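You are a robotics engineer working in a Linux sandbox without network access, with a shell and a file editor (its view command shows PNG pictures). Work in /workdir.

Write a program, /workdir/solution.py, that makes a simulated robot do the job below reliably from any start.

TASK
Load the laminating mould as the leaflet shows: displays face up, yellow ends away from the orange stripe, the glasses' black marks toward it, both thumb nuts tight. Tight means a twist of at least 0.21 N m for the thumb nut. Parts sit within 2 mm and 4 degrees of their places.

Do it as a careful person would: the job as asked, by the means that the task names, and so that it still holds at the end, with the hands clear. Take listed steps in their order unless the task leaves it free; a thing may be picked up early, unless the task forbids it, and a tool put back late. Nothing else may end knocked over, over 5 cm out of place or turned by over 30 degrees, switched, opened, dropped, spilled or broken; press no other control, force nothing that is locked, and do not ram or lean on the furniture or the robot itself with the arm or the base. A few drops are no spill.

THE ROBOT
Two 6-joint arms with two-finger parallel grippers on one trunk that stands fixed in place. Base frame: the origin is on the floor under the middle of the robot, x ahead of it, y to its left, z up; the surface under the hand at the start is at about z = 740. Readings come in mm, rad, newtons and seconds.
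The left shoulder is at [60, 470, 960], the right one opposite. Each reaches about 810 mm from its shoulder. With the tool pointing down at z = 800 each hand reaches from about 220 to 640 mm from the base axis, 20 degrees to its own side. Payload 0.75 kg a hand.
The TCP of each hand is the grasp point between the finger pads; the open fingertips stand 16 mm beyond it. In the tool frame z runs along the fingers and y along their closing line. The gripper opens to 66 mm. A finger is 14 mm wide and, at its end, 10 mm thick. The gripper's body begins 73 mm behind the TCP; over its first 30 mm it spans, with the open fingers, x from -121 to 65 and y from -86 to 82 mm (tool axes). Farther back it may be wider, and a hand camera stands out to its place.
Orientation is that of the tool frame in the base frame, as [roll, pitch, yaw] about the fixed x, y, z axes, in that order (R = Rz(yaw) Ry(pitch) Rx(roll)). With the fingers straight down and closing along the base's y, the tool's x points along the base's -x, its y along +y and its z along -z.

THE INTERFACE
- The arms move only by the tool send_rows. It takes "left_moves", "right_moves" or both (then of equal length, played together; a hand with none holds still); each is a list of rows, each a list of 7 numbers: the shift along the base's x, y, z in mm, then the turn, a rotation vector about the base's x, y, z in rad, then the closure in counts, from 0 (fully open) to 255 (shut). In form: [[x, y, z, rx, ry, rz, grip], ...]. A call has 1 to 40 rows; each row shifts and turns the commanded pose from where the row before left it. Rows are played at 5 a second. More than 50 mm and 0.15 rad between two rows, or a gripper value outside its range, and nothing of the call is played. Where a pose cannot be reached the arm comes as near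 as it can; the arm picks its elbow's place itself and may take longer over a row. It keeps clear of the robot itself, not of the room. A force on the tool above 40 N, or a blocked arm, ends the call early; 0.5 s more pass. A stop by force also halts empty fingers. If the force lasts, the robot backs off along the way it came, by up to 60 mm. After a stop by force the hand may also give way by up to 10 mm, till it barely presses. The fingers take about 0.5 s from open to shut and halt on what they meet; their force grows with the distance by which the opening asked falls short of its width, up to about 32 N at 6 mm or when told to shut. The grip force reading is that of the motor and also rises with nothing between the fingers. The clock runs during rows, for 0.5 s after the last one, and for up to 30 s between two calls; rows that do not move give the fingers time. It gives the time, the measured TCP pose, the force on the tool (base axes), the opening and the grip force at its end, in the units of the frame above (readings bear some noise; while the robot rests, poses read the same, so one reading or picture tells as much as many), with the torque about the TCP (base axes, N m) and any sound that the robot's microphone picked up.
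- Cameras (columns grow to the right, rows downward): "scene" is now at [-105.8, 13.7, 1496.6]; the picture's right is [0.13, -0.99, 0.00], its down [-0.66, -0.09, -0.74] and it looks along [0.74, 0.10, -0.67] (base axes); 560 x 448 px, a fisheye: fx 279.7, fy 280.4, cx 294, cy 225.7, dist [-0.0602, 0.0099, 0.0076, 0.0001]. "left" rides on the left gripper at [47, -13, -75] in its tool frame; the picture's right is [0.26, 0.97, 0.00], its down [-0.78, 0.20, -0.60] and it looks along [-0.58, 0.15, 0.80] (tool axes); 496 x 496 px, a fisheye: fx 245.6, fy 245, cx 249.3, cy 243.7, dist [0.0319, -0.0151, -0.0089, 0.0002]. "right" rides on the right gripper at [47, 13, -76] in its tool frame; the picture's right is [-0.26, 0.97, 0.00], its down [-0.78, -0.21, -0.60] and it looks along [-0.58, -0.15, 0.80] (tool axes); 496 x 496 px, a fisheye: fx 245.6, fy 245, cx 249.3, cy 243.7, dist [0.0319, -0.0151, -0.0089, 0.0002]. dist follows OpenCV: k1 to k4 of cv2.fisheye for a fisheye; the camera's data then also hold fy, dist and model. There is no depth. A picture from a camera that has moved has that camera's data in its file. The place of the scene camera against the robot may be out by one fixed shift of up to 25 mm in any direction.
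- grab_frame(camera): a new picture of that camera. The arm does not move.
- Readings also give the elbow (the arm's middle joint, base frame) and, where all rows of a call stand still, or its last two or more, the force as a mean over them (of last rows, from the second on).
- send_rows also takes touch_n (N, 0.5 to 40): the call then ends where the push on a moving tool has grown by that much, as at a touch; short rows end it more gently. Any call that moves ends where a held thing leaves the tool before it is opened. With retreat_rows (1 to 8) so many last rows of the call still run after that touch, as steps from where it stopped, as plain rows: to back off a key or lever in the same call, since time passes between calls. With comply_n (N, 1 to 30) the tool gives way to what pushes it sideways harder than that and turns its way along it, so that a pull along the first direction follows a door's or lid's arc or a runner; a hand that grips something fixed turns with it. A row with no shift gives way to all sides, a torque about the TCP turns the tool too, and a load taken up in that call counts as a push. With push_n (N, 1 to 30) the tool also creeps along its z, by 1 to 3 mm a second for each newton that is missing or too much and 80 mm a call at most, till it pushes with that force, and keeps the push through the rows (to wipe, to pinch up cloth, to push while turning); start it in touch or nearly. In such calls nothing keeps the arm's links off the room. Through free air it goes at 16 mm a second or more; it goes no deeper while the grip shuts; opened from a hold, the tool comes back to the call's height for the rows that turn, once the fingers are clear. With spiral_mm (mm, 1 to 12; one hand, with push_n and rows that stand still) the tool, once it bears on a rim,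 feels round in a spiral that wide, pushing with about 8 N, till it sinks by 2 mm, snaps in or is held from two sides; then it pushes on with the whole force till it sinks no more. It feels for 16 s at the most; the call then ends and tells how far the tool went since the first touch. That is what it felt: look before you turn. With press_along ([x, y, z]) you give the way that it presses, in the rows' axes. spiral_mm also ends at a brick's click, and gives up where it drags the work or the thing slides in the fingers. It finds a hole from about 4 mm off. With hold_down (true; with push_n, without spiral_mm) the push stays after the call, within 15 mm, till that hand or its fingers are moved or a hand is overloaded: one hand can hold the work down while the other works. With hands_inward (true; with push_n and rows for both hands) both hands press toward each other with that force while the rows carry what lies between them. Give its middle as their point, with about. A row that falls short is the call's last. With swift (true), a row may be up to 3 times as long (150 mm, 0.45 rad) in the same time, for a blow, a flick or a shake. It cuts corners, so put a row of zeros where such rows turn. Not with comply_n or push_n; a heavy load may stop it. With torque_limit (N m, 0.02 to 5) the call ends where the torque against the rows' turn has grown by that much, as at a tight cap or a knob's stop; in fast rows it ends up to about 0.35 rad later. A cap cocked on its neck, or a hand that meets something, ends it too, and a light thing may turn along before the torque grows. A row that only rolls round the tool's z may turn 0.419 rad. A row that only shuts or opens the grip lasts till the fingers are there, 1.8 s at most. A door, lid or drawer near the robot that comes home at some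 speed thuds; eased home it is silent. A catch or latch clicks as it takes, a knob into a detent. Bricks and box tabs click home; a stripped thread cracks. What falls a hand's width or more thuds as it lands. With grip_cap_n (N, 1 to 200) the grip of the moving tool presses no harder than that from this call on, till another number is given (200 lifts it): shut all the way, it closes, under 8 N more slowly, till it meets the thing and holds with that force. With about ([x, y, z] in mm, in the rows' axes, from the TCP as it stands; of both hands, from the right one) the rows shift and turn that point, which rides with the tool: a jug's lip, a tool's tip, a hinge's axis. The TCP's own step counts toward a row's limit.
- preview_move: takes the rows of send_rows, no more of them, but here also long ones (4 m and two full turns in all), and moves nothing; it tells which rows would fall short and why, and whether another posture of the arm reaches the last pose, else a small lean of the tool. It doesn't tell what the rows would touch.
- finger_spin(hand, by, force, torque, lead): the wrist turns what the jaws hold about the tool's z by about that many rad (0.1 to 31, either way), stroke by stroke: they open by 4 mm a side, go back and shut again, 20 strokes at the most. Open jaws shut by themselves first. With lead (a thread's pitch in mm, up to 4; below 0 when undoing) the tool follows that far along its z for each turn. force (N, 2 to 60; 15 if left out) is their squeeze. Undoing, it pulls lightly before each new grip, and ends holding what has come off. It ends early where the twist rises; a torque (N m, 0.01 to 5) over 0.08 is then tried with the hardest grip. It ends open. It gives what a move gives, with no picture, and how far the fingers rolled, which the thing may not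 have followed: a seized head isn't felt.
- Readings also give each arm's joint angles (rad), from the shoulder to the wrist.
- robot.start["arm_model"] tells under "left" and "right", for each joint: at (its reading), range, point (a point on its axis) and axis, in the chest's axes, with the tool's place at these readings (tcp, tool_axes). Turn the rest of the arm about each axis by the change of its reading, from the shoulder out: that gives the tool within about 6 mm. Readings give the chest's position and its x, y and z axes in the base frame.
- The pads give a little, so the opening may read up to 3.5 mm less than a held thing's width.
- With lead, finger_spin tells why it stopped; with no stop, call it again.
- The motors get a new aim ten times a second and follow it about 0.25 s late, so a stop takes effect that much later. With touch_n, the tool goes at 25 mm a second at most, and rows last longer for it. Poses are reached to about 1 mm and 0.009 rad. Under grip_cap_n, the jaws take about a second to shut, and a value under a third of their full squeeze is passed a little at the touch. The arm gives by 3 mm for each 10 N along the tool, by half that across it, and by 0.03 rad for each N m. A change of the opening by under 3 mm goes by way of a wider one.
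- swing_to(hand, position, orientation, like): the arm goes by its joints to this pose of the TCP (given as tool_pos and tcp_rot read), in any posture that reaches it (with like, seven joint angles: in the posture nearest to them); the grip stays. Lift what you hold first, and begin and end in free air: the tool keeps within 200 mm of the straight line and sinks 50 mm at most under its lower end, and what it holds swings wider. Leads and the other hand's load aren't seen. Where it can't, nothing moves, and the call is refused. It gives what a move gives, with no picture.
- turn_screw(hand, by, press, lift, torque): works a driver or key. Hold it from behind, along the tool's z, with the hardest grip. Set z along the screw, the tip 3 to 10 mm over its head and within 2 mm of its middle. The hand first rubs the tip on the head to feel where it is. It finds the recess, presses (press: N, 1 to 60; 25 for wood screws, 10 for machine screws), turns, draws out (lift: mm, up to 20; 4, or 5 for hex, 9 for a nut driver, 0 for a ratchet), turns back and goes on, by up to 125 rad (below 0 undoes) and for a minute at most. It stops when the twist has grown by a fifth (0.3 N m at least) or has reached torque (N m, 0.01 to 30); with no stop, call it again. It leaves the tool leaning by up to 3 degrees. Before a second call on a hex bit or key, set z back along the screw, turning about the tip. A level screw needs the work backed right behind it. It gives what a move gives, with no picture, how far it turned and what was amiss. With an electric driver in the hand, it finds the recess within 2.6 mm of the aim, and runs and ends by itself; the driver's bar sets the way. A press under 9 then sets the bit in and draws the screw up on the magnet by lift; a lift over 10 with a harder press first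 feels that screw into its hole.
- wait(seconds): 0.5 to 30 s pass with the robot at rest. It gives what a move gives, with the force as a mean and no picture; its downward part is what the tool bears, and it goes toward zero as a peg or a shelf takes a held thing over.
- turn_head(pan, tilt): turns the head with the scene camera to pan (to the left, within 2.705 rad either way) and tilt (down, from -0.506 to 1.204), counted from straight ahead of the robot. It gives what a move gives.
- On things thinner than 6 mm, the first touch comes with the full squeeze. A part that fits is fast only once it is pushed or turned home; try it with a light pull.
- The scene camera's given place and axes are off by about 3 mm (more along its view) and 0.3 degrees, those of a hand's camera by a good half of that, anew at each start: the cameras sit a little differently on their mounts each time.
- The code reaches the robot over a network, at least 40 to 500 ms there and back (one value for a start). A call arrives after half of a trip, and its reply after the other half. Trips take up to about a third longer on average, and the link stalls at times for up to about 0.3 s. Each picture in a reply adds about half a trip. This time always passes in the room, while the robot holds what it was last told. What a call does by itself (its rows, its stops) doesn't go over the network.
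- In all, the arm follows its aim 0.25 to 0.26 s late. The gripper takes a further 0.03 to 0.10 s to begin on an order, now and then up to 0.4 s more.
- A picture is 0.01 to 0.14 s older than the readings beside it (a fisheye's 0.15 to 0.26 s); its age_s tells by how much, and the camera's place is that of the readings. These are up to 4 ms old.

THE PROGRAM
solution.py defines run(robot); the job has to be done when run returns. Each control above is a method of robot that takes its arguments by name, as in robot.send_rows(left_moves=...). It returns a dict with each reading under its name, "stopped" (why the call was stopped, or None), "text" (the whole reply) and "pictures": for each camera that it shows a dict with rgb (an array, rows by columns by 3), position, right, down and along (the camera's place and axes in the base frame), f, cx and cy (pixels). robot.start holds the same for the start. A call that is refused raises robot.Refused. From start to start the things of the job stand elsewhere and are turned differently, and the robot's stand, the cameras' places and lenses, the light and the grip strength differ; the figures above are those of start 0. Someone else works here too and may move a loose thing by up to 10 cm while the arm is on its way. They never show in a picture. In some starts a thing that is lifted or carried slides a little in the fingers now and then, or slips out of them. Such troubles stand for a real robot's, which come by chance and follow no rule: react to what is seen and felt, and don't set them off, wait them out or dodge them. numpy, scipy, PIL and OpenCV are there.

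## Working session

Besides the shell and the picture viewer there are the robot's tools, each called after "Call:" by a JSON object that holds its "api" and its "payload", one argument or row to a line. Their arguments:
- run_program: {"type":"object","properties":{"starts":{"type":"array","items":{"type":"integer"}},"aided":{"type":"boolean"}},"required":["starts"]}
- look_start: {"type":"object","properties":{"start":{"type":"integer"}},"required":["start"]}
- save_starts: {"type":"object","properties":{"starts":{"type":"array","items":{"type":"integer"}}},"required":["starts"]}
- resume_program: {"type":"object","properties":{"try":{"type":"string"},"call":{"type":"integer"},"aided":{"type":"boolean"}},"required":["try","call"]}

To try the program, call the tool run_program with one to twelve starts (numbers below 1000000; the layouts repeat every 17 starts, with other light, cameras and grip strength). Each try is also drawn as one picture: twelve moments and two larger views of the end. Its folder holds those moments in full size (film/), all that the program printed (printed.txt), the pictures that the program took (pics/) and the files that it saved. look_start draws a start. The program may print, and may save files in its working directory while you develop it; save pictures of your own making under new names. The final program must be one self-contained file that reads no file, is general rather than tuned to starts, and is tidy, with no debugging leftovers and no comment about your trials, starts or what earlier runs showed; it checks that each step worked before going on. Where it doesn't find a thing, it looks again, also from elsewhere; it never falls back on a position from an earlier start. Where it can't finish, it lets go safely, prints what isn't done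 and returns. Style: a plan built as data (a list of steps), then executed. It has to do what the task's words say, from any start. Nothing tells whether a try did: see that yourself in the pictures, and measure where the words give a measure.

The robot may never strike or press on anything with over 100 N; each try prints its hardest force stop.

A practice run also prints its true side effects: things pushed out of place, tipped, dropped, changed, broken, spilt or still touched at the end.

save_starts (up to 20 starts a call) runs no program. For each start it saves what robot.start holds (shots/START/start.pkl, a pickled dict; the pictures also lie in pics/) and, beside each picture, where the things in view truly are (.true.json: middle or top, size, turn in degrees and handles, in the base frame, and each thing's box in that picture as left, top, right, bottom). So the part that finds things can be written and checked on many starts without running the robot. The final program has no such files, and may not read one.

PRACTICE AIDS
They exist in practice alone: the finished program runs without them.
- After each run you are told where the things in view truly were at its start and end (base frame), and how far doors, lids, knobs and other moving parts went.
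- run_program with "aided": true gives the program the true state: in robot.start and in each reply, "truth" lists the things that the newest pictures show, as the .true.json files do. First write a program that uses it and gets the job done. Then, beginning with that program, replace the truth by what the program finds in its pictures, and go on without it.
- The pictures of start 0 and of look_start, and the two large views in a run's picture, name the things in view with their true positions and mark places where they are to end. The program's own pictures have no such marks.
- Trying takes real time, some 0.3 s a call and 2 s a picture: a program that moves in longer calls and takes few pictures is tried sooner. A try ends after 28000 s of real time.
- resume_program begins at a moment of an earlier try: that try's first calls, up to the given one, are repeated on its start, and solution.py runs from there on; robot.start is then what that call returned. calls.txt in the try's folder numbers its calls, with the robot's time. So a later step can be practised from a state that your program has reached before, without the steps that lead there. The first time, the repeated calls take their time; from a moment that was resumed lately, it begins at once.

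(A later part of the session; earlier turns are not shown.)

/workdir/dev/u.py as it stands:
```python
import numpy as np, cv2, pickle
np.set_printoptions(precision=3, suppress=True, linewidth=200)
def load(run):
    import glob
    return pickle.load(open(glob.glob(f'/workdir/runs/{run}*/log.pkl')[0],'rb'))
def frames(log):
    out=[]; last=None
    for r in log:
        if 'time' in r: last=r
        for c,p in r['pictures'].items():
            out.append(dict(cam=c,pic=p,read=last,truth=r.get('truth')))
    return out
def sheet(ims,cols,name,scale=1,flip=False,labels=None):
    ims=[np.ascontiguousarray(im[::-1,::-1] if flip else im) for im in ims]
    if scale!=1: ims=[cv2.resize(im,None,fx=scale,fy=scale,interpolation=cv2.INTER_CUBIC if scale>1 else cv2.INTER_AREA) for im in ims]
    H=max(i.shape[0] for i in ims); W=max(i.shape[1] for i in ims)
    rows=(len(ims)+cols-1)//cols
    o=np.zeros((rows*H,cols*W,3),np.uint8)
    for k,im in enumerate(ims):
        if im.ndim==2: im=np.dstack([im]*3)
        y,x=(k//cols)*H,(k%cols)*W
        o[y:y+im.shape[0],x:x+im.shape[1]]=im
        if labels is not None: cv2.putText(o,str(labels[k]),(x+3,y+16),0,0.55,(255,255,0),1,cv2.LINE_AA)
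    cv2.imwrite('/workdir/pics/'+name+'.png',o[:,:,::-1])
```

View /workdir/pics/a.png

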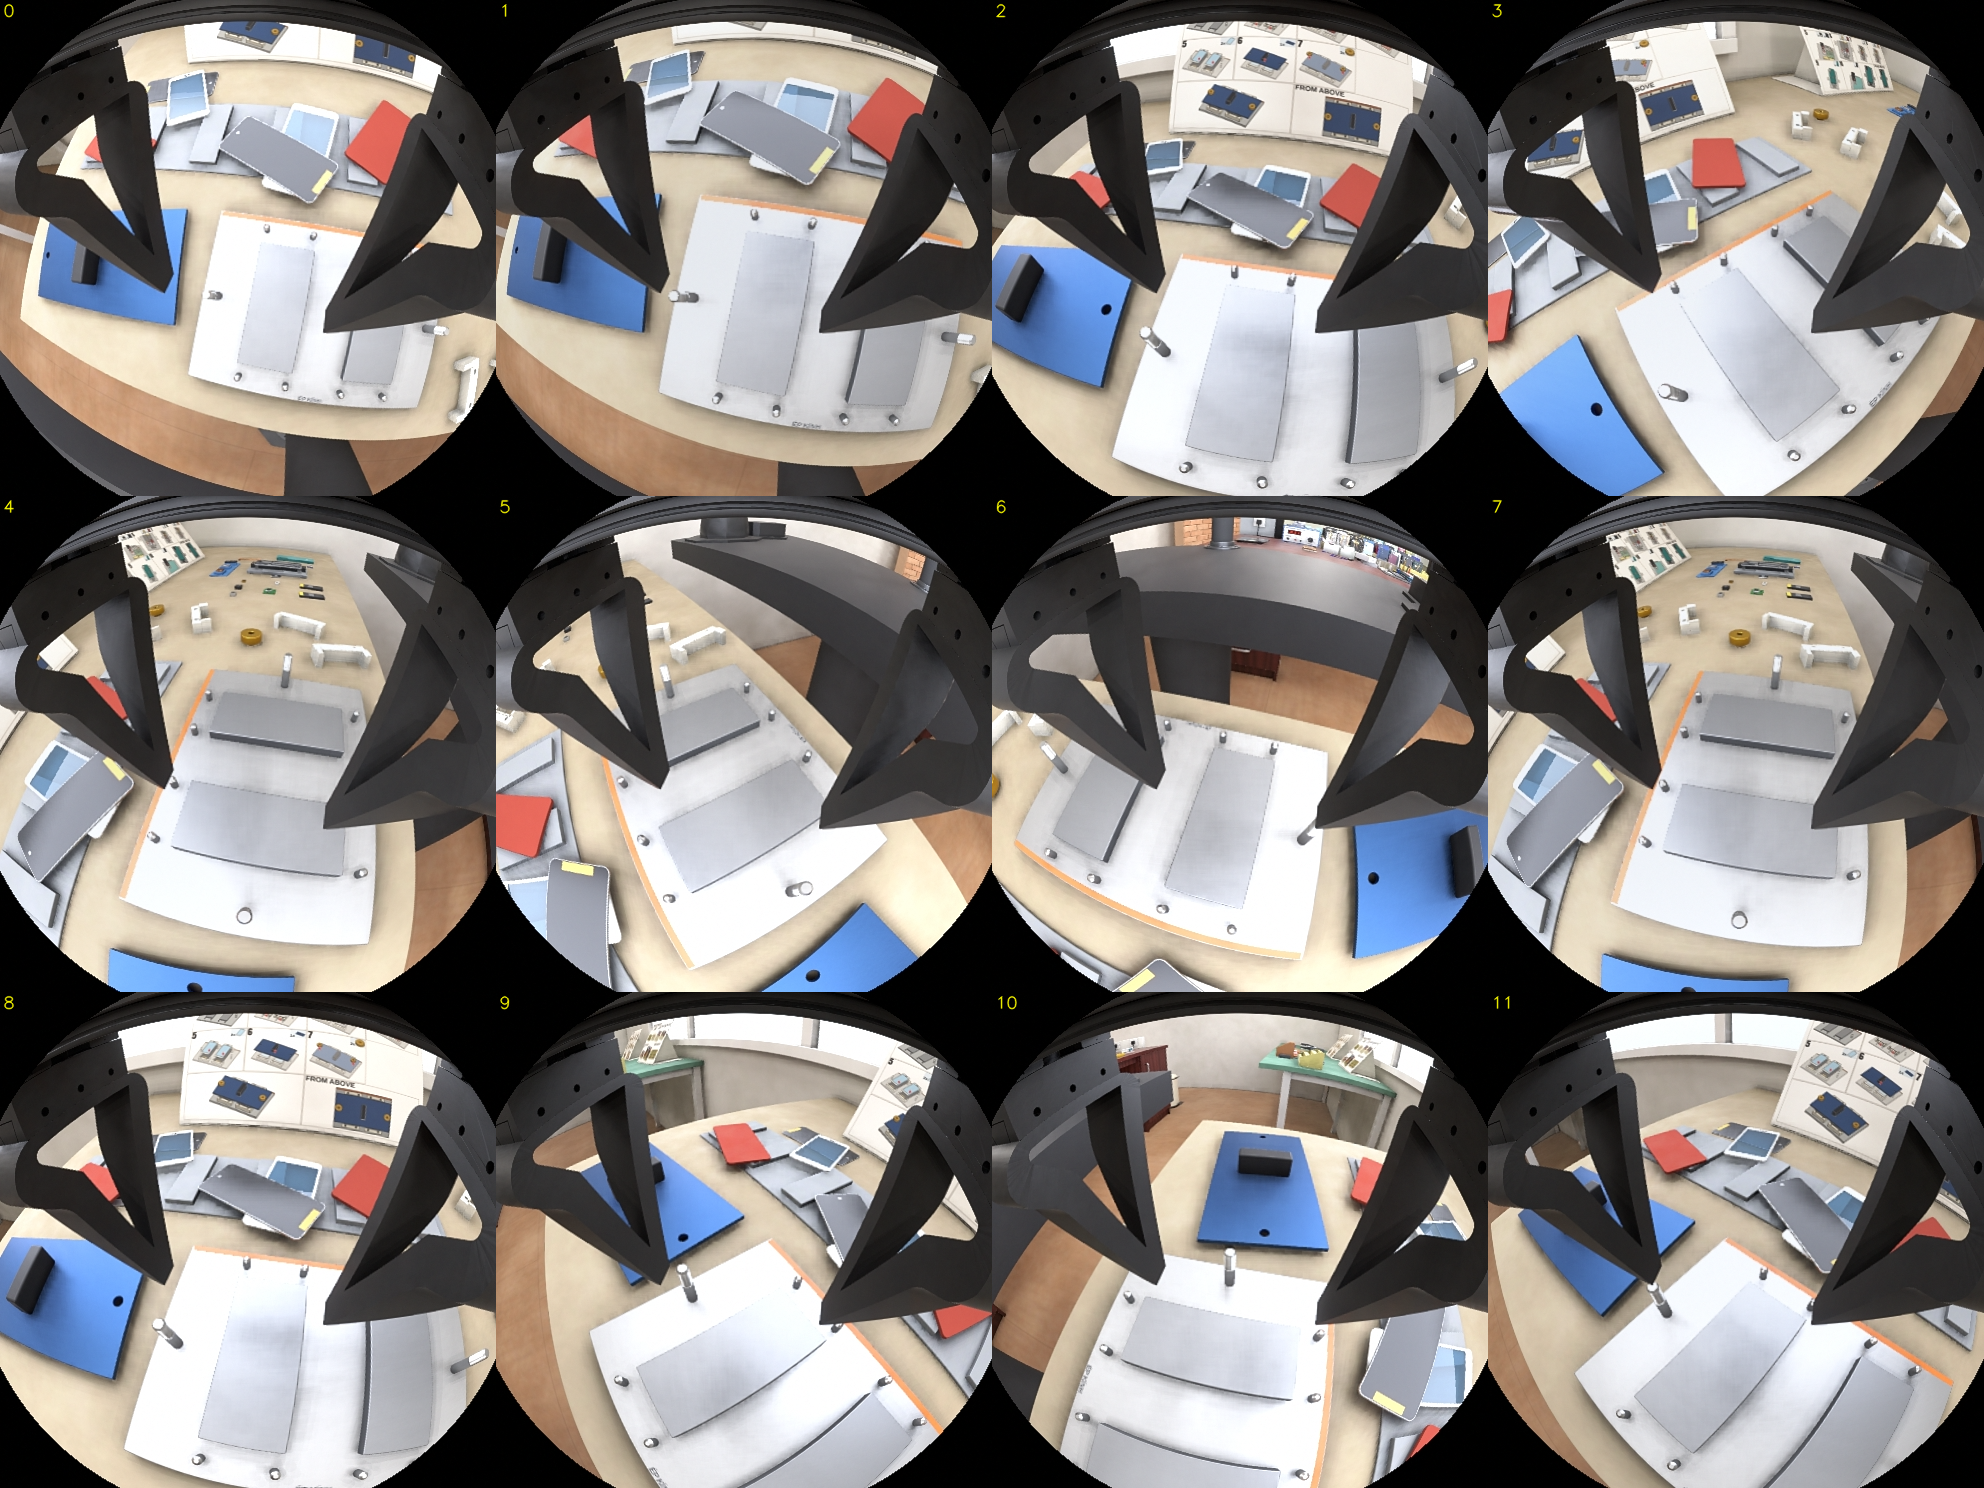

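View /workdir/pics/b.png

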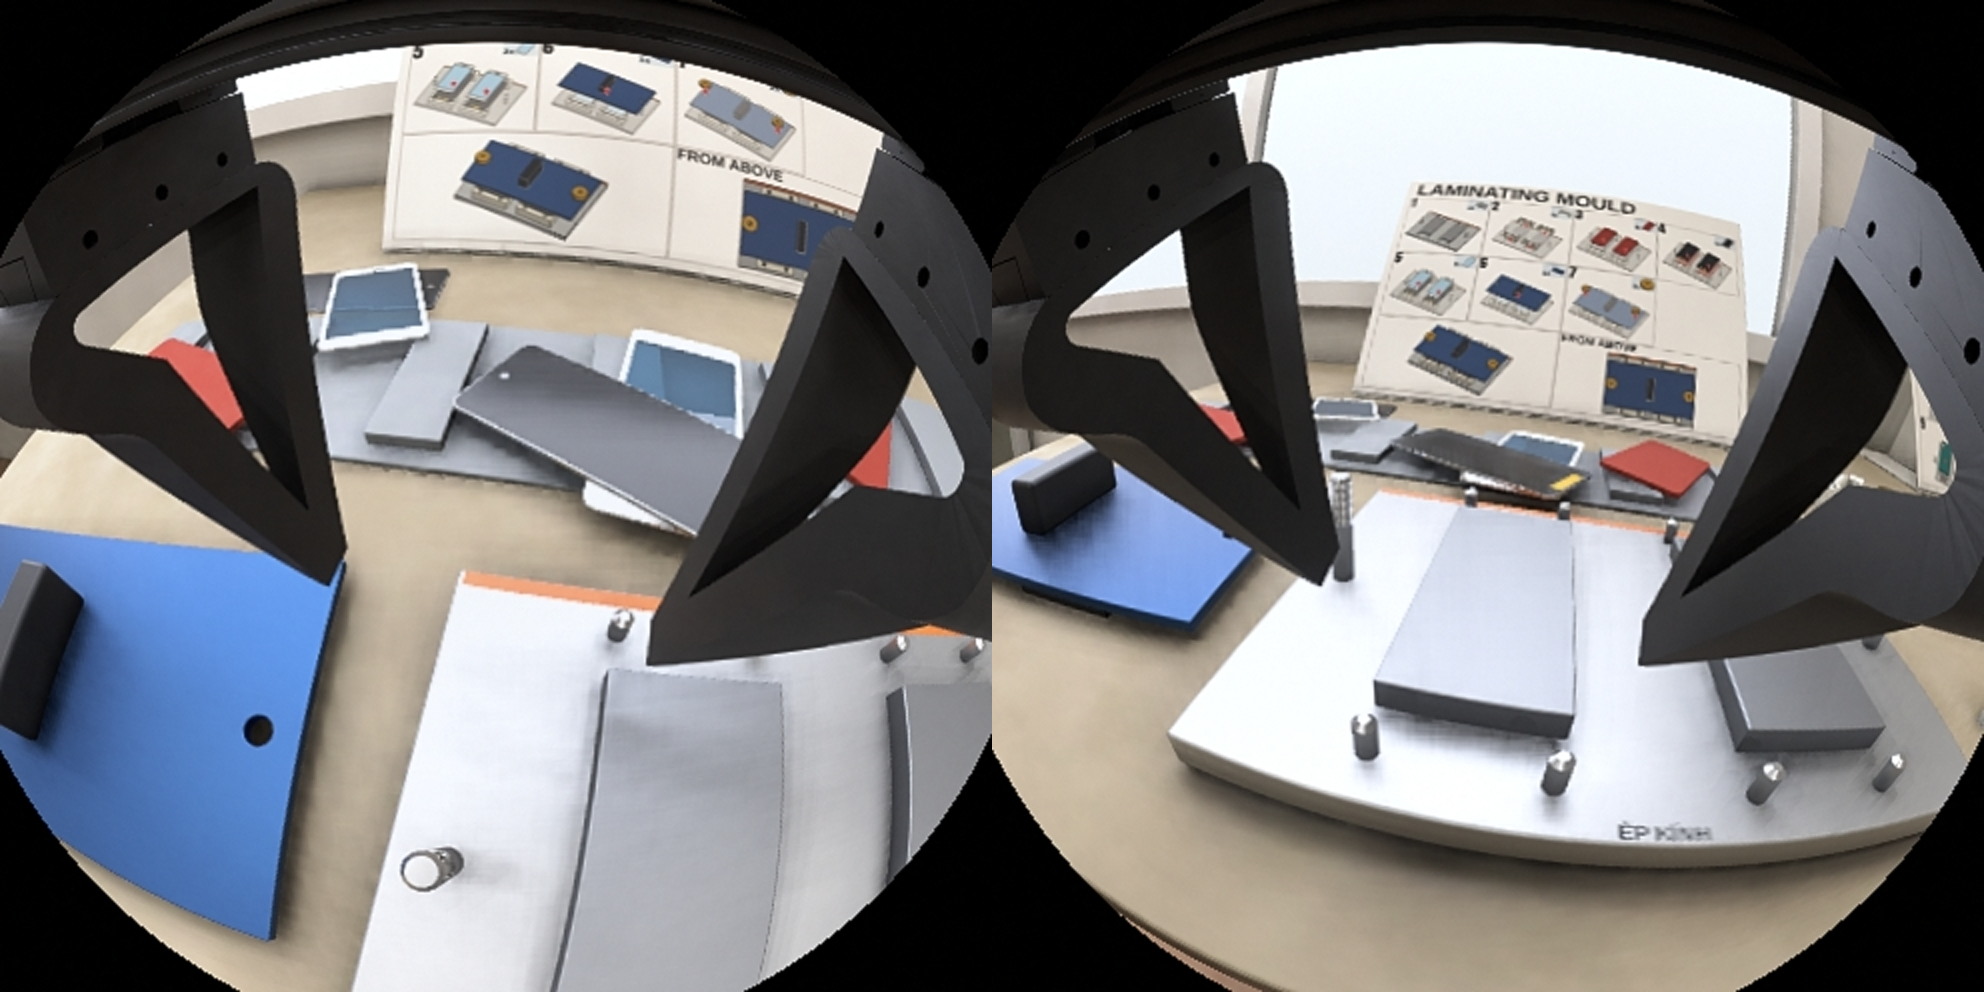

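```bash
cd /workdir
cat > dev/kin.py <<'EOF'
import numpy as np
from scipy.spatial.transform import Rotation as Rot
def rot(v): return Rot.from_rotvec(v).as_matrix()
def rotvec(R): return Rot.from_matrix(R).as_rotvec()
def pose(R,p):
    T=np.eye(4); T[:3,:3]=R; T[:3,3]=p; return T
USED=[0,1,3,4,5,6]
class Kin:
    def __init__(s,start,h):
        m=start['arm_model'][h]
        C=np.array(start['chest axes']).T; c=np.array(start['chest position'])
        s.q0=np.array(m['at'])[USED]; s.lim=np.array(m['range'])[USED]
        s.pt=np.array(m['point'])[USED]@C.T+c
        a=np.array(m['axis'])[USED]@C.T; s.ax=a/np.linalg.norm(a,axis=1)[:,None]
        s.T0=pose(Rot.from_matrix(C@np.array(m['tool_axes']).T).as_matrix(),C@np.array(m['tcp'])+c)
    def chain(s,q):
        T=np.eye(4); P=[];A=[];Ts=[]
        for i in range(6):
            P.append(T[:3,:3]@s.pt[i]+T[:3,3]); A.append(T[:3,:3]@s.ax[i])
            R=rot(s.ax[i]*(q[i]-s.q0[i])); T=T@pose(R,s.pt[i]-R@s.pt[i]); Ts.append(T)
        return T@s.T0,np.array(P),np.array(A)
    def fk(s,q): return s.chain(q)[0]
    def jac(s,q):
        T,P,A=s.chain(q)
        return T,np.vstack([np.cross(A,T[:3,3]-P).T,A.T])
    def ik(s,T,q):
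        q=np.array(q,float)
        for _ in range(60):
            F,J=s.jac(q)
            e=np.r_[T[:3,3]-F[:3,3],200*rotvec(T[:3,:3]@F[:3,:3].T)]
            if np.linalg.norm(e)<1e-3: break
            J[3:]*=200
            d=np.linalg.solve(J.T@J+np.eye(6)*10,J.T@e)
            q=np.clip(q+d*min(1,0.4/abs(d).max()),s.lim[:,0],s.lim[:,1])
        return q,np.linalg.norm(e)
def tool(r,h): return pose(Rot.from_euler('xyz',r[h+'_tcp_rot']).as_matrix(),r[h+'_tool_pos'])
def joints(r,h): return np.array(r[h+'_joint angles'])[USED]
DOWN=np.diag([-1,1,-1.])
EOF
cd dev; python3 -c "
from u import *; from kin import *
l=load('004'); k=Kin(l[0],'left')
for r in l[:30]:
    if 'time' in r:
        T=tool(r,'left'); F=k.fk(joints(r,'left')); print(T[:3,3]-F[:3,3], np.degrees(rotvec(T[:3,:3]@F[:3,:3].T)))
print(k.fk(np.zeros(6)), k.chain(np.zeros(6))[1:])
k=Kin(l[0],'right');print(k.fk(np.zeros(6)), k.chain(np.zeros(6))[1:])
k=Kin(l[0],'left')
for z in (750,800,850,900,950):
  for lean in (0,0.2,0.4,0.6):
    q=k.q0
    for r in range(300,900,5):
        q,e=k.ik(pose(rot([0,-lean,0])@DOWN,[60+r,470,z]),q)
        if e>0.1 or q[2]<0.26: break
    print(z,lean,r,q)
"

```

```text
[-0.013 -0.086  0.985] [-0.071 -0.05   0.157]
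[-0.315 -0.06   0.893] [-0.092 -0.106  0.019]
[ 0.485 -0.052  2.041] [-0.038  0.006 -0.01 ]
[ 1.297  0.77  -0.149] [ 0.009  0.044 -0.041]
[1.003 0.212 0.5  ] [-0.061 -0.055 -0.094]
[0.927 0.858 0.312] [ 0.004 -0.064 -0.121]
[ 0.804 -0.062  0.965] [0.019 0.116 0.006]
[0.133 1.313 1.767] [-0.066 -0.07  -0.066]
[ 1.284  2.187 -0.21 ] [ 0.015 -0.007  0.017]
[1.162 1.476 0.62 ] [-0.072 -0.119 -0.007]
[0.778 0.975 0.443] [ 0.006 -0.009  0.04 ]
[0.996 1.563 0.471] [-0.033 -0.086 -0.022]
[ 1.32   1.367 -0.077] [0.014 0.025 0.072]
[1.246 0.622 0.401] [-0.12  -0.016  0.029]
[-0.196  1.337 -0.253] [-0.034 -0.073 -0.136]
[ 0.636 -0.336 -0.113] [-0.099 -0.031 -0.076]
[0.944 1.83  0.594] [-0.186 -0.05   0.033]
[[   1.       0.001   -0.001  118.732]
 [  -0.001    1.       0.     469.128]
 [   0.001   -0.       1.    1759.248]
 [   0.       0.       0.       1.   ]] (array([[  59.1  ,  469.1  ,  911.5  ],
       [  59.1  ,  469.1  ,  959.5  ],
       [ 118.698,  469.137, 1259.546],
       [ 118.737,  469.133, 1459.521],
       [ 118.756,  469.131, 1559.509],
       [ 118.757,  469.141, 1664.23 ]]), array([[ 0.,  0., -1.],
       [-0.,  1.,  0.],
       [-0.,  1., -0.],
       [-0., -0., -1.],
       [-0.,  1., -0.],
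       [-0., -0., -1.]]))
[[   1.      -0.001   -0.001  118.631]
 [   0.001    1.      -0.    -470.959]
 [   0.001    0.       1.    1759.33 ]
 [   0.       0.       0.       1.   ]] (array([[  59.1  , -470.9  ,  911.4  ],
       [  59.1  , -470.9  ,  959.5  ],
       [ 118.579, -470.882, 1259.535],
       [ 118.689, -470.923, 1459.608],
       [ 118.683, -470.924, 1559.586],
       [ 118.716, -470.944, 1664.31 ]]), array([[ 0.,  0.,  1.],
       [-0.,  1.,  0.],
       [-0.,  1., -0.],
       [ 0., -0.,  1.],
       [-0.,  1.,  0.],
       [-0., -0.,  1.]]))
750 0 600 [-0.001  1.222  0.459  0.     1.423 -0.002]
750 0.2 635 [-0.001  1.222  0.548  0.     1.171 -0.002]
750 0.4 370 [-0.003  0.415  2.323  0.131  0.004 -0.134]
750 0.6 510 [-0.002  0.649  1.892 -0.071  0.001  0.069]
800 0 605 [-0.001  1.222  0.243  0.     1.615 -0.002]
800 0.2 645 [-0.001  1.222  0.223  0.     1.418 -0.002]
800 0.4 680 [-0.001  1.222  0.373  0.001  1.123 -0.002]
800 0.6 455 [-0.002  0.405  2.133  0.158  0.005 -0.16 ]
850 0 600 [-0.001  1.2    0.248  0.     1.694 -0.002]
850 0.2 640 [-0.001  1.222  0.075  0.     1.573 -0.002]
850 0.4 680 [-0.001  1.201  0.3    0.001  1.239 -0.002]
850 0.6 320 [-0.004 -0.067  2.611 -0.605 -0.003  0.602]
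900 0 590 [-0.001  1.197  0.084  0.     1.86  -0.002]
900 0.2 630 [-0.001  1.171  0.15   0.     1.62  -0.002]
900 0.4 670 [-0.001  1.168  0.196  0.001  1.378 -0.002]
900 0.6 710 [-0.001  1.207  0.183  0.001  1.152 -0.002]
950 0 575 [-0.002  1.036  0.236  0.     1.869 -0.002]
950 0.2 615 [-0.002  1.037  0.246  0.     1.659 -0.002]
950 0.4 660 [-0.001  1.139  0.085  0.001  1.511 -0.002]
950 0.6 700 [-0.001  1.121  0.186  0.001  1.234 -0.002]
```

```bash
cd /workdir/dev; cat > reach.py <<'EOF'
from u import *; from kin import *
import json
def things(i):
    seen={}
    for c in ['scene','left','right']:
        for t in json.load(open(f'/workdir/shots/{i}/pics/000_{c}.true.json'))['things']:
            seen[(t['name'],tuple(t['centre']))]=t
    return [seen[k] for k in sorted(seen)]
SH={'L':np.array([60,470.]),'R':np.array([60,-470.])}
def minlean(p,z,ydir,sh):
    # lean about the closing line ydir (horizontal)
    for a in np.radians(np.arange(0,66,2.5)):
        for s in (1,-1):
            x=np.array([-ydir[1],ydir[0]])*s
            w=p-216*np.sin(a)*x; wz=z+216*np.cos(a)-960
            r=np.linalg.norm(w-sh)
            d=np.hypot(r,wz)
            if d>603: continue
            a1=np.arctan2(r,wz)-np.arccos((306**2+d*d-300**2)/(2*306*d))
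            if a1<1.41: return int(round(np.degrees(a)))
    return 99
if __name__=='__main__':
  for i in range(17):
    out=[]
    for t in things(i):
        n=t['name']; c=np.array(t['centre'][:2]); a=np.radians(t['yaw']); X=np.array([np.cos(a),np.sin(a)]); Y=np.array([-X[1],X[0]])
        if n in('bare display','cover glass','silicone pad'):
            b=min((minlean(c+o*Y,t['centre'][2]-3,X,sh),abs(o),k) for k,sh in SH.items() for o in (-45,0,45))
            b0=min((minlean(c,t['centre'][2]-3,X,sh),k) for k,sh in SH.items())
            out.append(f"{n.split()[1][:3]}:{b0[1]}{b0[0]}/{b[2]}{b[0]}")
        elif n=='end guide':
            b=min((minlean(c,748,Y,sh),k) for k,sh in SH.items()); out.append(f"g:{b[1]}{b[0]}")
        elif n=='thumb nut':
            b=min((minlean(c,745,np.array([-(c-sh)[1],(c-sh)[0]])/np.linalg.norm(c-sh),sh),k) for k,sh in SH.items()); out.append(f"n:{b[1]}{b[0]}")
        elif n=='laminating mould':
            s='M['
            for x,y in ((-45,72),(-45,-72),(45,72),(45,-72),(-45,0),(45,0),(0,0),(-103,0),(103,0)):
                p=c+x*X+y*Y; s+=' %d/%d'%tuple(np.linalg.norm(p-SH[k]) for k in 'LR')
            m=s+']'
    print(i,' '.join(out)); print('    ',m)
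EOF
python3 reach.py
```

```text
0 dis:L10/L0 dis:R30/R15 gla:L99/L99 gla:R38/R20 g:R0 g:R0 g:R0 g:R0 pad:L0/L0 pad:L5/L0 n:R0 n:R0
     M[ 594/611 541/511 675/557 628/444 563/559 648/498 605/528 510/602 703/465]
1 dis:L0/L0 dis:L99/L7 gla:L0/L0 gla:L0/L0 g:L0 g:R0 g:R0 g:L99 pad:L0/L0 pad:L15/L2 n:R0 n:R15
     M[ 484/756 378/694 543/681 451/610 428/722 494/643 460/682 392/775 540/593]
2 dis:R30/R15 dis:R48/R28 gla:L0/L0 gla:R22/R10 g:R0 g:R0 g:R0 g:R0 pad:L0/L0 pad:L99/L99 n:R0 n:R15
     M[ 556/652 463/588 622/578 541/505 507/617 578/538 542/577 464/669 627/489]
3 dis:L15/L2 dis:L5/L0 gla:L99/R42 gla:L99/L99 g:L0 g:R0 g:R0 g:R40 pad:L0/L0 pad:L0/L0 n:R0 n:R0
     M[ 447/771 351/703 510/698 428/621 395/734 466/657 430/695 355/786 514/608]
4 dis:L0/L0 dis:L99/R32 gla:L42/L25 gla:L0/L0 g:R0 g:R0 g:R0 g:R0 pad:L0/L0 pad:L5/L0 n:R10 n:R2
     M[ 536/667 457/590 608/599 539/511 493/625 570/552 531/588 446/675 622/507]
5 dis:R15/R2 dis:R2/R0 gla:L99/L99 gla:L99/L99 g:R0 g:R0 g:R0 g:R0 pad:L0/L0 pad:L10/L0 n:R0 n:R0
     M[ 668/558 576/489 735/488 652/407 620/520 691/443 655/481 577/571 739/397]
6 dis:L32/L18 dis:L99/L32 gla:L0/L0 gla:L99/L99 g:R0 g:R0 g:R0 g:R0 pad:L20/L7 pad:L0/L0 n:R0 n:R0
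     M[ 571/629 489/556 642/559 570/475 527/589 603/514 564/551 480/640 654/468]
7 dis:R35/R20 dis:L99/L99 gla:R25/R10 gla:L0/L0 g:R0 g:R0 g:R0 g:R38 pad:L0/L0 pad:L0/L0 n:R0 n:R0
     M[ 581/658 490/583 648/588 568/503 533/617 605/543 568/580 489/668 654/497]
8 dis:R15/R2 dis:L99/L99 gla:L0/L0 gla:L15/L2 g:R0 g:R0 g:R2 g:R28 pad:L0/L0 pad:L0/L0 n:R0 n:R0
     M[ 634/567 568/478 711/507 653/405 597/520 678/453 638/485 546/566 732/414]
9 dis:R5/R0 dis:L30/L18 gla:L20/L7 gla:L35/R10 g:R0 g:R0 g:R0 g:R0 pad:L0/L0 pad:L0/L0 n:R0 n:R20
     M[ 526/639 446/575 597/565 528/491 482/603 559/524 520/563 435/656 610/475]
10 dis:R38/R22 dis:L10/L0 gla:L10/L0 gla:L12/L0 g:R0 g:R0 g:R0 g:R0 pad:L0/L0 pad:L0/L0 n:R0 n:R5
     M[ 532/664 452/589 603/594 534/509 488/623 565/548 526/585 441/674 617/503]
11 dis:L0/L0 dis:R40/R20 gla:L99/L40 gla:L12/L0 g:R0 g:R0 g:R0 g:R0 pad:L0/L0 pad:L0/L0 n:R0 n:R28
     M[ 540/669 452/600 608/597 531/518 493/632 566/554 529/593 449/683 616/507]
12 dis:L0/L0 dis:L30/L15 gla:L99/L99 gla:L99/L99 g:R0 g:R0 g:R0 g:R0 pad:L0/L0 pad:L0/L0 n:R0 n:R15
     M[ 546/662 457/595 614/590 535/512 498/625 571/548 534/586 455/677 621/500]
13 dis:L0/L0 dis:L30/L18 gla:L0/L0 gla:L18/L5 g:R0 g:R0 g:R0 g:L99 pad:L0/L0 pad:L0/L0 n:R0 n:L12
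     M[ 487/677 406/613 558/602 488/530 443/642 519/563 480/602 397/694 571/514]
14 dis:L99/L35 dis:L38/L22 gla:L99/L99 gla:R0/R0 g:R0 g:R0 g:R0 g:R0 pad:L0/L0 pad:L99/L99 n:R0 n:R28
     M[ 627/582 552/500 701/518 634/423 586/538 665/467 625/502 538/586 717/425]
15 dis:L48/L28 dis:L99/L99 gla:R38/R22 gla:L5/L0 g:R0 g:R0 g:R0 g:R0 pad:L0/L0 pad:L0/L0 n:R0 n:R22
     M[ 552/668 452/608 614/592 527/524 499/635 567/554 533/594 459/688 614/504]
16 dis:L99/L99 dis:L25/L10 gla:L0/L0 gla:L25/L10 g:R0 g:R0 g:R0 g:R0 pad:R50/R30 pad:L0/L0 n:R0 n:R12
     M[ 560/667 470/594 627/596 549/513 512/627 585/552 548/589 468/678 634/506]
```

```bash
cd /workdir
cat > dev/head.py <<'EOF'
import pickle
class Dev:
    def __init__(s,robot):
        s.robot=robot; s.log=[robot.start]; s.r=robot.start
        s.cmd={h:tool(robot.start,h) for h in ('left','right')}
        s.g={'left':0,'right':0}
    def go(s,h,T,g=None,hold=2,step=30,**kw):
        if g is not None: s.g[h]=g
        T0=s.cmd[h]; d=T[:3,3]-T0[:3,3]; w=rotvec(T[:3,:3]@T0[:3,:3].T)
        n=int(max(np.linalg.norm(d)/step,np.linalg.norm(w)/0.1))+1
        rows=[[*map(float,d/n),*map(float,w/n),s.g[h]]]*n+[[0,0,0,0,0,0,s.g[h]]]*hold
        while rows:
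            r=s.robot.send_rows(**{h+'_moves':rows[:40]},**kw); rows=rows[40:]
        s.cmd[h]=T.copy(); r['cmd']=(h,T.copy()); s.log.append(r); s.r=r
        if r['stopped']: print(r['text'][:200])
        return r
    def look(s,c,tag=''):
        r=s.robot.grab_frame(camera=c); r['tag']=tag; s.log.append(r); return r
    def save(s): pickle.dump(s.log,open('log.pkl','wb'))
def P(x,y,z,yaw=0,pit=0,roll=0): return pose(rot([0,0,yaw])@rot([0,pit,0])@rot([roll,0,0])@DOWN,[x,y,z])
EOF
cat dev/kin.py dev/head.py > solution.py; cat >> solution.py <<'EOF'
def run(robot):
    d=Dev(robot)
    print(robot.preview_move(left_moves=[[300,160,-250,0,0,0,0]])['text'])
    d.go('right',P(380,-300,1000))
    d.go('left',P(380,135,900))
    for g in (0,32,64,128,192,230,255):
        d.go('left',P(380,135,830,0,0.3),g=g,hold=5); d.look('left','fing')
    d.go('left',P(380,135,900),g=0)
    # plate
    for a in [(381,405,850,0,0.4),(381,405,810,0,0),(381,405,810,-1.57,0),(381,330,800,-0.8,-0.2),(320,405,790,0,-0.4)]:
        d.go('left',P(*a)); d.look('left','plate')
    d.go('left',P(400,405,850))
    for a in [(537,432,800,0,0.2),(600,370,810,0,0),(533,211,800,0,0.2),(533,211,800,-1,0),(500,300,850,0,0.4)]:
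        d.go('left',P(*a)); d.look('left','sheet')
    d.go('left',P(330,400,1000))
    d.go('right',P(367,-129,850))
    for a in [(367,-129,790,0,0),(367,-129,790,0.8,0),(367,-129,790,1.57,0),(367,-129,790,2.4,0),(367,-129,790,0,0.4),(367,-129,790,-0.8,0),(367,-129,790,-1.57,0),(340,-129,785,0,-0.5),(367,-170,785,1.57,-0.5)]:
        d.go('right',P(*a)); d.look('right','guide')
    d.go('right',P(431,-72,820))
    for a in [(431,-72,785,0,0),(431,-72,785,0,0.4),(400,-72,775,0,-0.6),(400,-72,800,0,0)]:
        d.go('right',P(*a)); d.look('right','nut')
    d.go('right',P(350,60,880,1.0,-0.2))
    for g in (0,32,64,128,192,230,255):
        d.go('right',P(350,60,840,1.0,-0.2),g=g,hold=5); d.look('right','fing')
    d.go('right',P(350,-200,900),g=0)
    # friction
    x=np.array([350,-200,900.])
    for ax in range(3):
        for s in [1]*8+[-1]*16+[1]*8:
            x[ax]+=1.5*s; r=d.go('right',P(*x),hold=0); r['tag']='fric'
    d.save()
EOF
```

```text
(no output)
```

Call:
{"api": "run_program", "payload": {
  "starts": [1],
  "aided": true
}}

```text
start 1: the program ran to its end; ended at 208 s after 180 calls; force stops 1, the hardest at 49 N; side effects: none; picture: runs/005_start1/film.png
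truly, at the start (base frame, mm): laminating mould middle [376.0, 135.0, 766.0], turned -90.0 degrees; end guide middle [367.0, -129.0, 751.0], turned 163.0 degrees; end guide middle [309.0, -55.0, 751.0], turned -164.0 degrees; end guide middle [606.0, -86.0, 751.0], turned -44.0 degrees; end guide middle [524.0, -125.0, 751.0], turned -67.0 degrees; silicone pad middle [537.0, 432.0, 753.0], turned 161.0 degrees; silicone pad middle [587.0, 86.0, 752.0], turned 63.0 degrees; bare display middle [661.0, 383.0, 741.0], turned -176.0 degrees; bare display middle [533.0, 211.0, 754.0], turned -27.0 degrees; cover glass middle [634.0, 354.0, 749.0], turned -68.0 degrees; cover glass middle [551.0, 183.0, 752.0], turned 81.0 degrees; press plate middle [381.0, 405.0, 759.0], turned -82.0 degrees; thumb nut middle [627.0, -163.0, 748.0], turned 90.0 degrees; thumb nut middle [431.0, -72.0, 748.0], turned -176.0 degrees; sheet rest middle [563.0, 250.0, 745.0], turned -90.0 degrees; battery cell middle [345.0, -305.0, 743.0], turned -84.0 degrees
truly, at the end (base frame, mm): laminating mould middle [342.0, 100.0, 766.0], turned -86.0 degrees; end guide middle [355.0, -141.0, 751.0], turned -175.0 degrees; end guide middle [309.0, -55.0, 751.0], turned -164.0 degrees; end guide middle [606.0, -86.0, 751.0], turned -44.0 degrees; end guide middle [524.0, -125.0, 751.0], turned -67.0 degrees; silicone pad middle [537.0, 432.0, 753.0], turned 161.0 degrees; silicone pad middle [587.0, 86.0, 752.0], turned 63.0 degrees; bare display middle [661.0, 383.0, 741.0], turned -176.0 degrees; bare display middle [533.0, 211.0, 754.0], turned -27.0 degrees; cover glass middle [634.0, 354.0, 749.0], turned -68.0 degrees; cover glass middle [551.0, 183.0, 752.0], turned 81.0 degrees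; press plate middle [382.0, 405.0, 759.0], turned -82.0 degrees; thumb nut middle [627.0, -163.0, 748.0], turned 90.0 degrees; thumb nut middle [431.0, -72.0, 748.0], turned -176.0 degrees; battery cell middle [345.0, -305.0, 743.0], turned -84.0 degrees; main board middle [435.0, -305.0, 743.0], turned -90.0 degrees
left hand would fall short: row 1 (row 1: joint 2 at its end (1 is at the shoulder); short by 84.0 mm and 0.0 rad; no clear posture reaches the last pose from here; it does with the tool turned by [0.0, -0.524, 0.0] rad about the base axes)
time: 42.7
left_tool_pos: [415.0, 418.8, 767.5]
left_tcp_rot: [3.13, 0.227, 3.083]
left_ft_force: [-0.4, 0.4, 4.7]
left_moment: [-0.21, 0.17, -0.13]
left_finger_gap: 65.7
left_grip_force: 0.0
left_joi
```

```bash
cd /workdir/dev; python3 -c "
from u import *; from kin import *
l=load('005'); k=Kin(l[0],'right')
F=frames(l)[3:]
sheet([f['pic']['rgb'][170:470,100:400] for f in F[17:30]],5,'a',1.3,True,range(17,30))
q=None
for r in l:
    if r.get('tag')=='fric':
        T=r['cmd'][1]; qr=joints(r,'right'); qc,_=k.ik(T,qr); qm,_=k.ik(tool(r,'right'),qr)
        print(T[:3,3]-[350,-200,900], np.round(tool(r,'right')[:3,3]-[350,-200,900],1), np.round((qm-qc)*1000).astype(int), r['right_ft_force'])
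print([f['read']['left_finger_gap'] for f in F[:7]])
" | awk 'NR%2==0 || NR>96'
```

```text
[3. 0. 0.] [-2.6 -0.5 -4.2] [ 6  1 14  7 -2 -2] [0.4, 1.1, -1.3]
[6. 0. 0.] [-2.5 -2.3 -3.7] [ 5 -7 25 11  0 -1] [-2.5, -0.7, -1.9]
[9. 0. 0.] [ 2.1 -2.2 -0.9] [  4 -15  25   8  -5   2] [-3.4, -2.5, -0.2]
[12.  0.  0.] [ 6.4 -2.9  0.4] [  0 -17  24   8  -4  -3] [-3.6, -1.7, 0.1]
[9. 0. 0.] [ 6.6 -2.8  0.5] [ -5 -10  13   8   0  -8] [-1.5, -0.8, 0.4]
[6. 0. 0.] [ 6.3 -3.  -0.1] [-10  -3   6   8   1 -13] [3.1, 2.0, 0.1]
[3. 0. 0.] [ 3.3 -1.4 -1.8] [-7  6 -3  9  6 -9] [3.7, 2.3, -0.8]
[0. 0. 0.] [ 0.1 -4.5 -2. ] [-13   1   6   9   4 -14] [3.7, 2.2, -0.4]
[-3.  0.  0.] [-3.4 -5.  -2.4] [-13   0   9  10   3 -15] [4.6, 2.8, -0.5]
[-6.  0.  0.] [-6.  -3.  -2.2] [-10   4   3   9   5 -12] [3.1, 3.3, -0.9]
[-9.  0.  0.] [-9.4 -5.1 -2.2] [-13  -1  10   9   2 -15] [4.0, 2.2, -0.8]
[-12.   0.   0.] [-12.9  -5.   -1.1] [-12  -4  10  10   5 -12] [4.2, 2.9, -0.3]
[-9.  0.  0.] [-12.7  -4.7  -1.2] [ -7 -10  19  11   0  -9] [0.9, 0.0, 0.2]
[-6.  0.  0.] [-11.7  -2.4  -1.2] [  0 -11  21  11  -3  -3] [-2.2, -1.1, -0.8]
[-3.  0.  0.] [-9.6 -2.3  2. ] [  2 -19  21  11   3  -2] [-2.3, -1.8, -0.6]
[0. 0. 0.] [-4.6 -1.7  1.7] [  0 -13  13  11   5  -4] [-2.9, -2.2, -0.1]
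[0. 3. 0.] [-3.7 -0.9  1.7] [ -6 -15  16  11   4 -10] [-3.9, -2.4, -0.3]
[0. 6. 0.] [-3.5  0.2  2. ] [ -9 -20  23  10   0 -13] [-2.5, -3.4, -0.2]
[0. 9. 0.] [-2.6  2.2  1.4] [-12 -20  24  10  -2 -16] [-3.6, -3.2, -0.9]
[ 0. 12.  0.] [-2.2  3.4  0.9] [-16 -21  28  11  -2 -19] [-2.8, -3.2, 0.5]
[0. 9. 0.] [-1.1  5.2  5.8] [-10 -14   0  11  21 -14] [-2.8, -2.8, -0.7]
[0. 6. 0.] [-1.   5.3  6.1] [-4 -9 -9 10 24 -7] [-1.4, 0.4, -0.1]
[0. 3. 0.] [-0.7  6.5  5. ] [  3   2 -21  10  25   0] [1.5, 2.8, -0.2]
[0. 0. 0.] [-0.6  2.7  1.9] [  1   9 -20  11  24  -2] [2.9, 3.1, -0.3]
[ 0. -3.  0.] [-0.4 -1.1  3.7] [ -1   5 -21  11  29  -4] [3.3, 3.8, -0.7]
[ 0. -6.  0.] [-1.9 -3.   3.4] [  4   3 -16  11  24   1] [2.5, 3.0, -2.1]
[ 0. -9.  0.] [-1.5 -5.1  3. ] [  5   7 -22  11  28   2] [3.0, 3.8, -1.3]
[  0. -12.   0.] [-2.9 -9.1  2. ] [  6   3 -12   9  20   4] [3.1, 3.6, -0.3]
[ 0. -9.  0.] [-3.  -9.3  2.1] [ 0 -3 -4 11 19 -4] [-0.7, -0.1, -0.6]
[ 0. -6.  0.] [-0.4 -9.   3.8] [-10  -7  -5  11  21 -13] [-1.5, -1.4, -0.8]
[ 0. -3.  0.] [ 0.4 -6.9  5.8] [-12 -11  -5   9  23 -15] [-1.4, -2.7, -0.8]
[0. 0. 0.] [-1.5 -4.   7. ] [ -9 -20   4   9  19 -11] [-3.2, -3.3, -1.0]
[0. 0. 3.] [-0.8 -2.7  9.6] [ -8 -14  -4  10  22 -11] [-1.9, -2.2, -0.3]
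[0. 0. 6.] [-0.6 -2.9 10.2] [-10  -7  -6  12  23 -13] [-1.0, -2.5, -1.2]
[0. 0. 9.] [-1.2 -1.8 12.6] [ -7  -5  -6  12  22 -10] [-1.4, -2.2, -0.7]
[ 0.  0. 12.] [-0.9 -2.3 13.8] [-8  2 -9 11 25 -9] [-0.5, -1.7, -1.1]
[0. 0. 9.] [-0.2 -0.9 14.2] [ -5  -5 -12   9  25  -8] [0.6, 0.2, -0.9]
[0. 0. 6.] [ 0.7 -0.1 13.7] [ -6  -8 -16  10  27  -9] [1.0, -0.7, -0.5]
[0. 0. 3.] [ 1.5  0.3 13.5] [ -6 -14 -19   8  28  -9] [1.2, 0.4, 1.1]
[0. 0. 0.] [ 1.5 -0.1  9.9] [ -7 -18 -11  10  18 -10] [0.5, -1.2, 2.7]
[ 0.  0. -3.] [ 1.2 -0.1  7.7] [ -7 -20 -11  10  20  -9] [1.3, -0.5, 1.7]
[ 0.  0. -6.] [0.7 0.4 5.5] [ -5 -21 -12  10  22  -7] [0.0, 0.0, 1.6]
[ 0.  0. -9.] [0.4 0.5 2.5] [ -4 -22 -11  10  22  -7] [-0.4, 0.1, 1.0]
[  0.   0. -12.] [ 1.4  0.9 -0.9] [ -5 -19 -14  10  22  -8] [-0.2, 0.9, 1.4]
[ 0.  0. -9.] [ 0.  -0.4 -2.1] [ -5 -15  -4  10  13  -9] [1.1, 0.4, -0.6]
[ 0.  0. -6.] [-2.2 -1.2 -0.9] [ -3 -12  -2  10  19  -7] [0.4, 0.6, -0.6]
[ 0.  0. -3.] [-2.8 -3.3 -2.9] [-6 -4  5 11 14 -8] [-1.1, -0.3, -1.3]
[0. 0. 0.] [-2.2 -4.4 -1. ] [ -9  -1   6  10  14 -12] [-0.9, -0.7, -2.7]
[66.0, 58.0, 49.0, 33.2, 15.7, 6.0, 0.0]
```

View /workdir/pics/a.png

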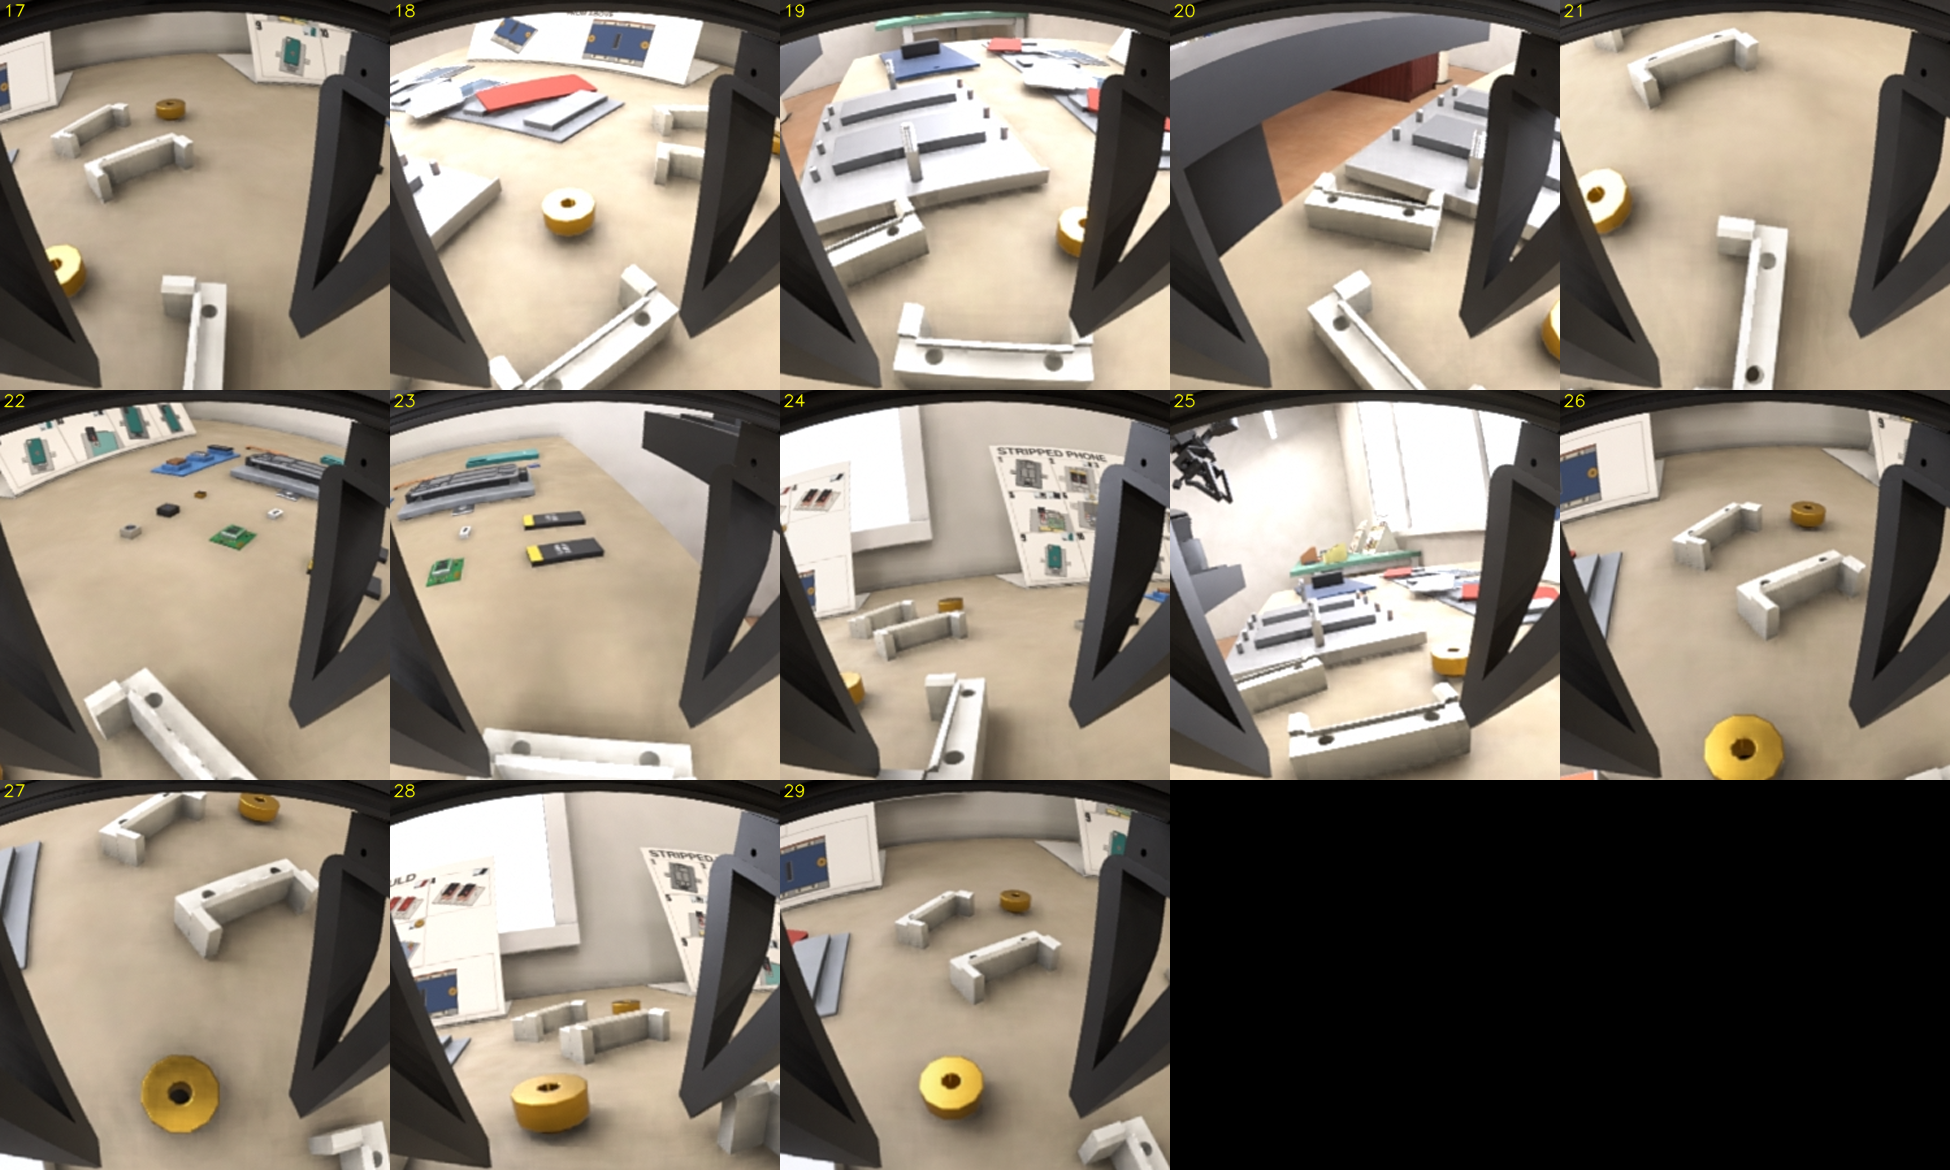

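```bash
cd /workdir/dev; python3 -c "
from u import *; from kin import *
l=load('005'); k=Kin(l[0],'right')
prev=None
for i,r in enumerate(l):
    m=[t['centre'] for t in r.get('truth',[]) if t['name']=='laminating mould']
    if m and m!=prev: print(i,m,r.get('tag'),l[i-1].get('cmd',[0,np.eye(4)])[0],l[i-1].get('cmd',[0,np.eye(4)])[1][:3,3]); prev=m
    if r['stopped']: print(i,r['stopped'],r['cmd'][1][:3,3],r['left_tool_pos'],l[i-2]['left_tool_pos'])
import itertools
rows=[]
for r in l:
    if r.get('tag')=='fric':
        T=r['cmd'][1]; qr=joints(r,'right'); qc,_=k.ik(T,qr); rows.append(np.r_[qc,qr])
rows=np.array(rows); rows=(rows-np.r_[rows[0,:6],rows[0,:6]])*1000
im=np.full((6*160,1000,3),255,np.uint8)
for j in range(6):
    for c,col in ((0,(255,0,0)),(6,(0,0,255))):
        pts=np.c_[np.arange(len(rows))*10+10,j*160+80-rows[:,j+c]*1.3].astype(np.int32)
        cv2.polylines(im,[pts],False,col,1,cv2.LINE_AA)
cv2.imwrite('../pics/a.png',im)
"
```

```text
0 [[376.0, 135.0, 766.0]] None right [ 350. -200.  900.]Traceback (most recent call last):
  File "<string>", line 8, in <module>
    if r['stopped']: print(i,r['stopped'],r['cmd'][1][:3,3],r['left_tool_pos'],l[i-2]['left_tool_pos'])
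                                                                               ~~~~~~^^^^^^^^^^^^^^^^^
KeyError: 'left_tool_pos'
```

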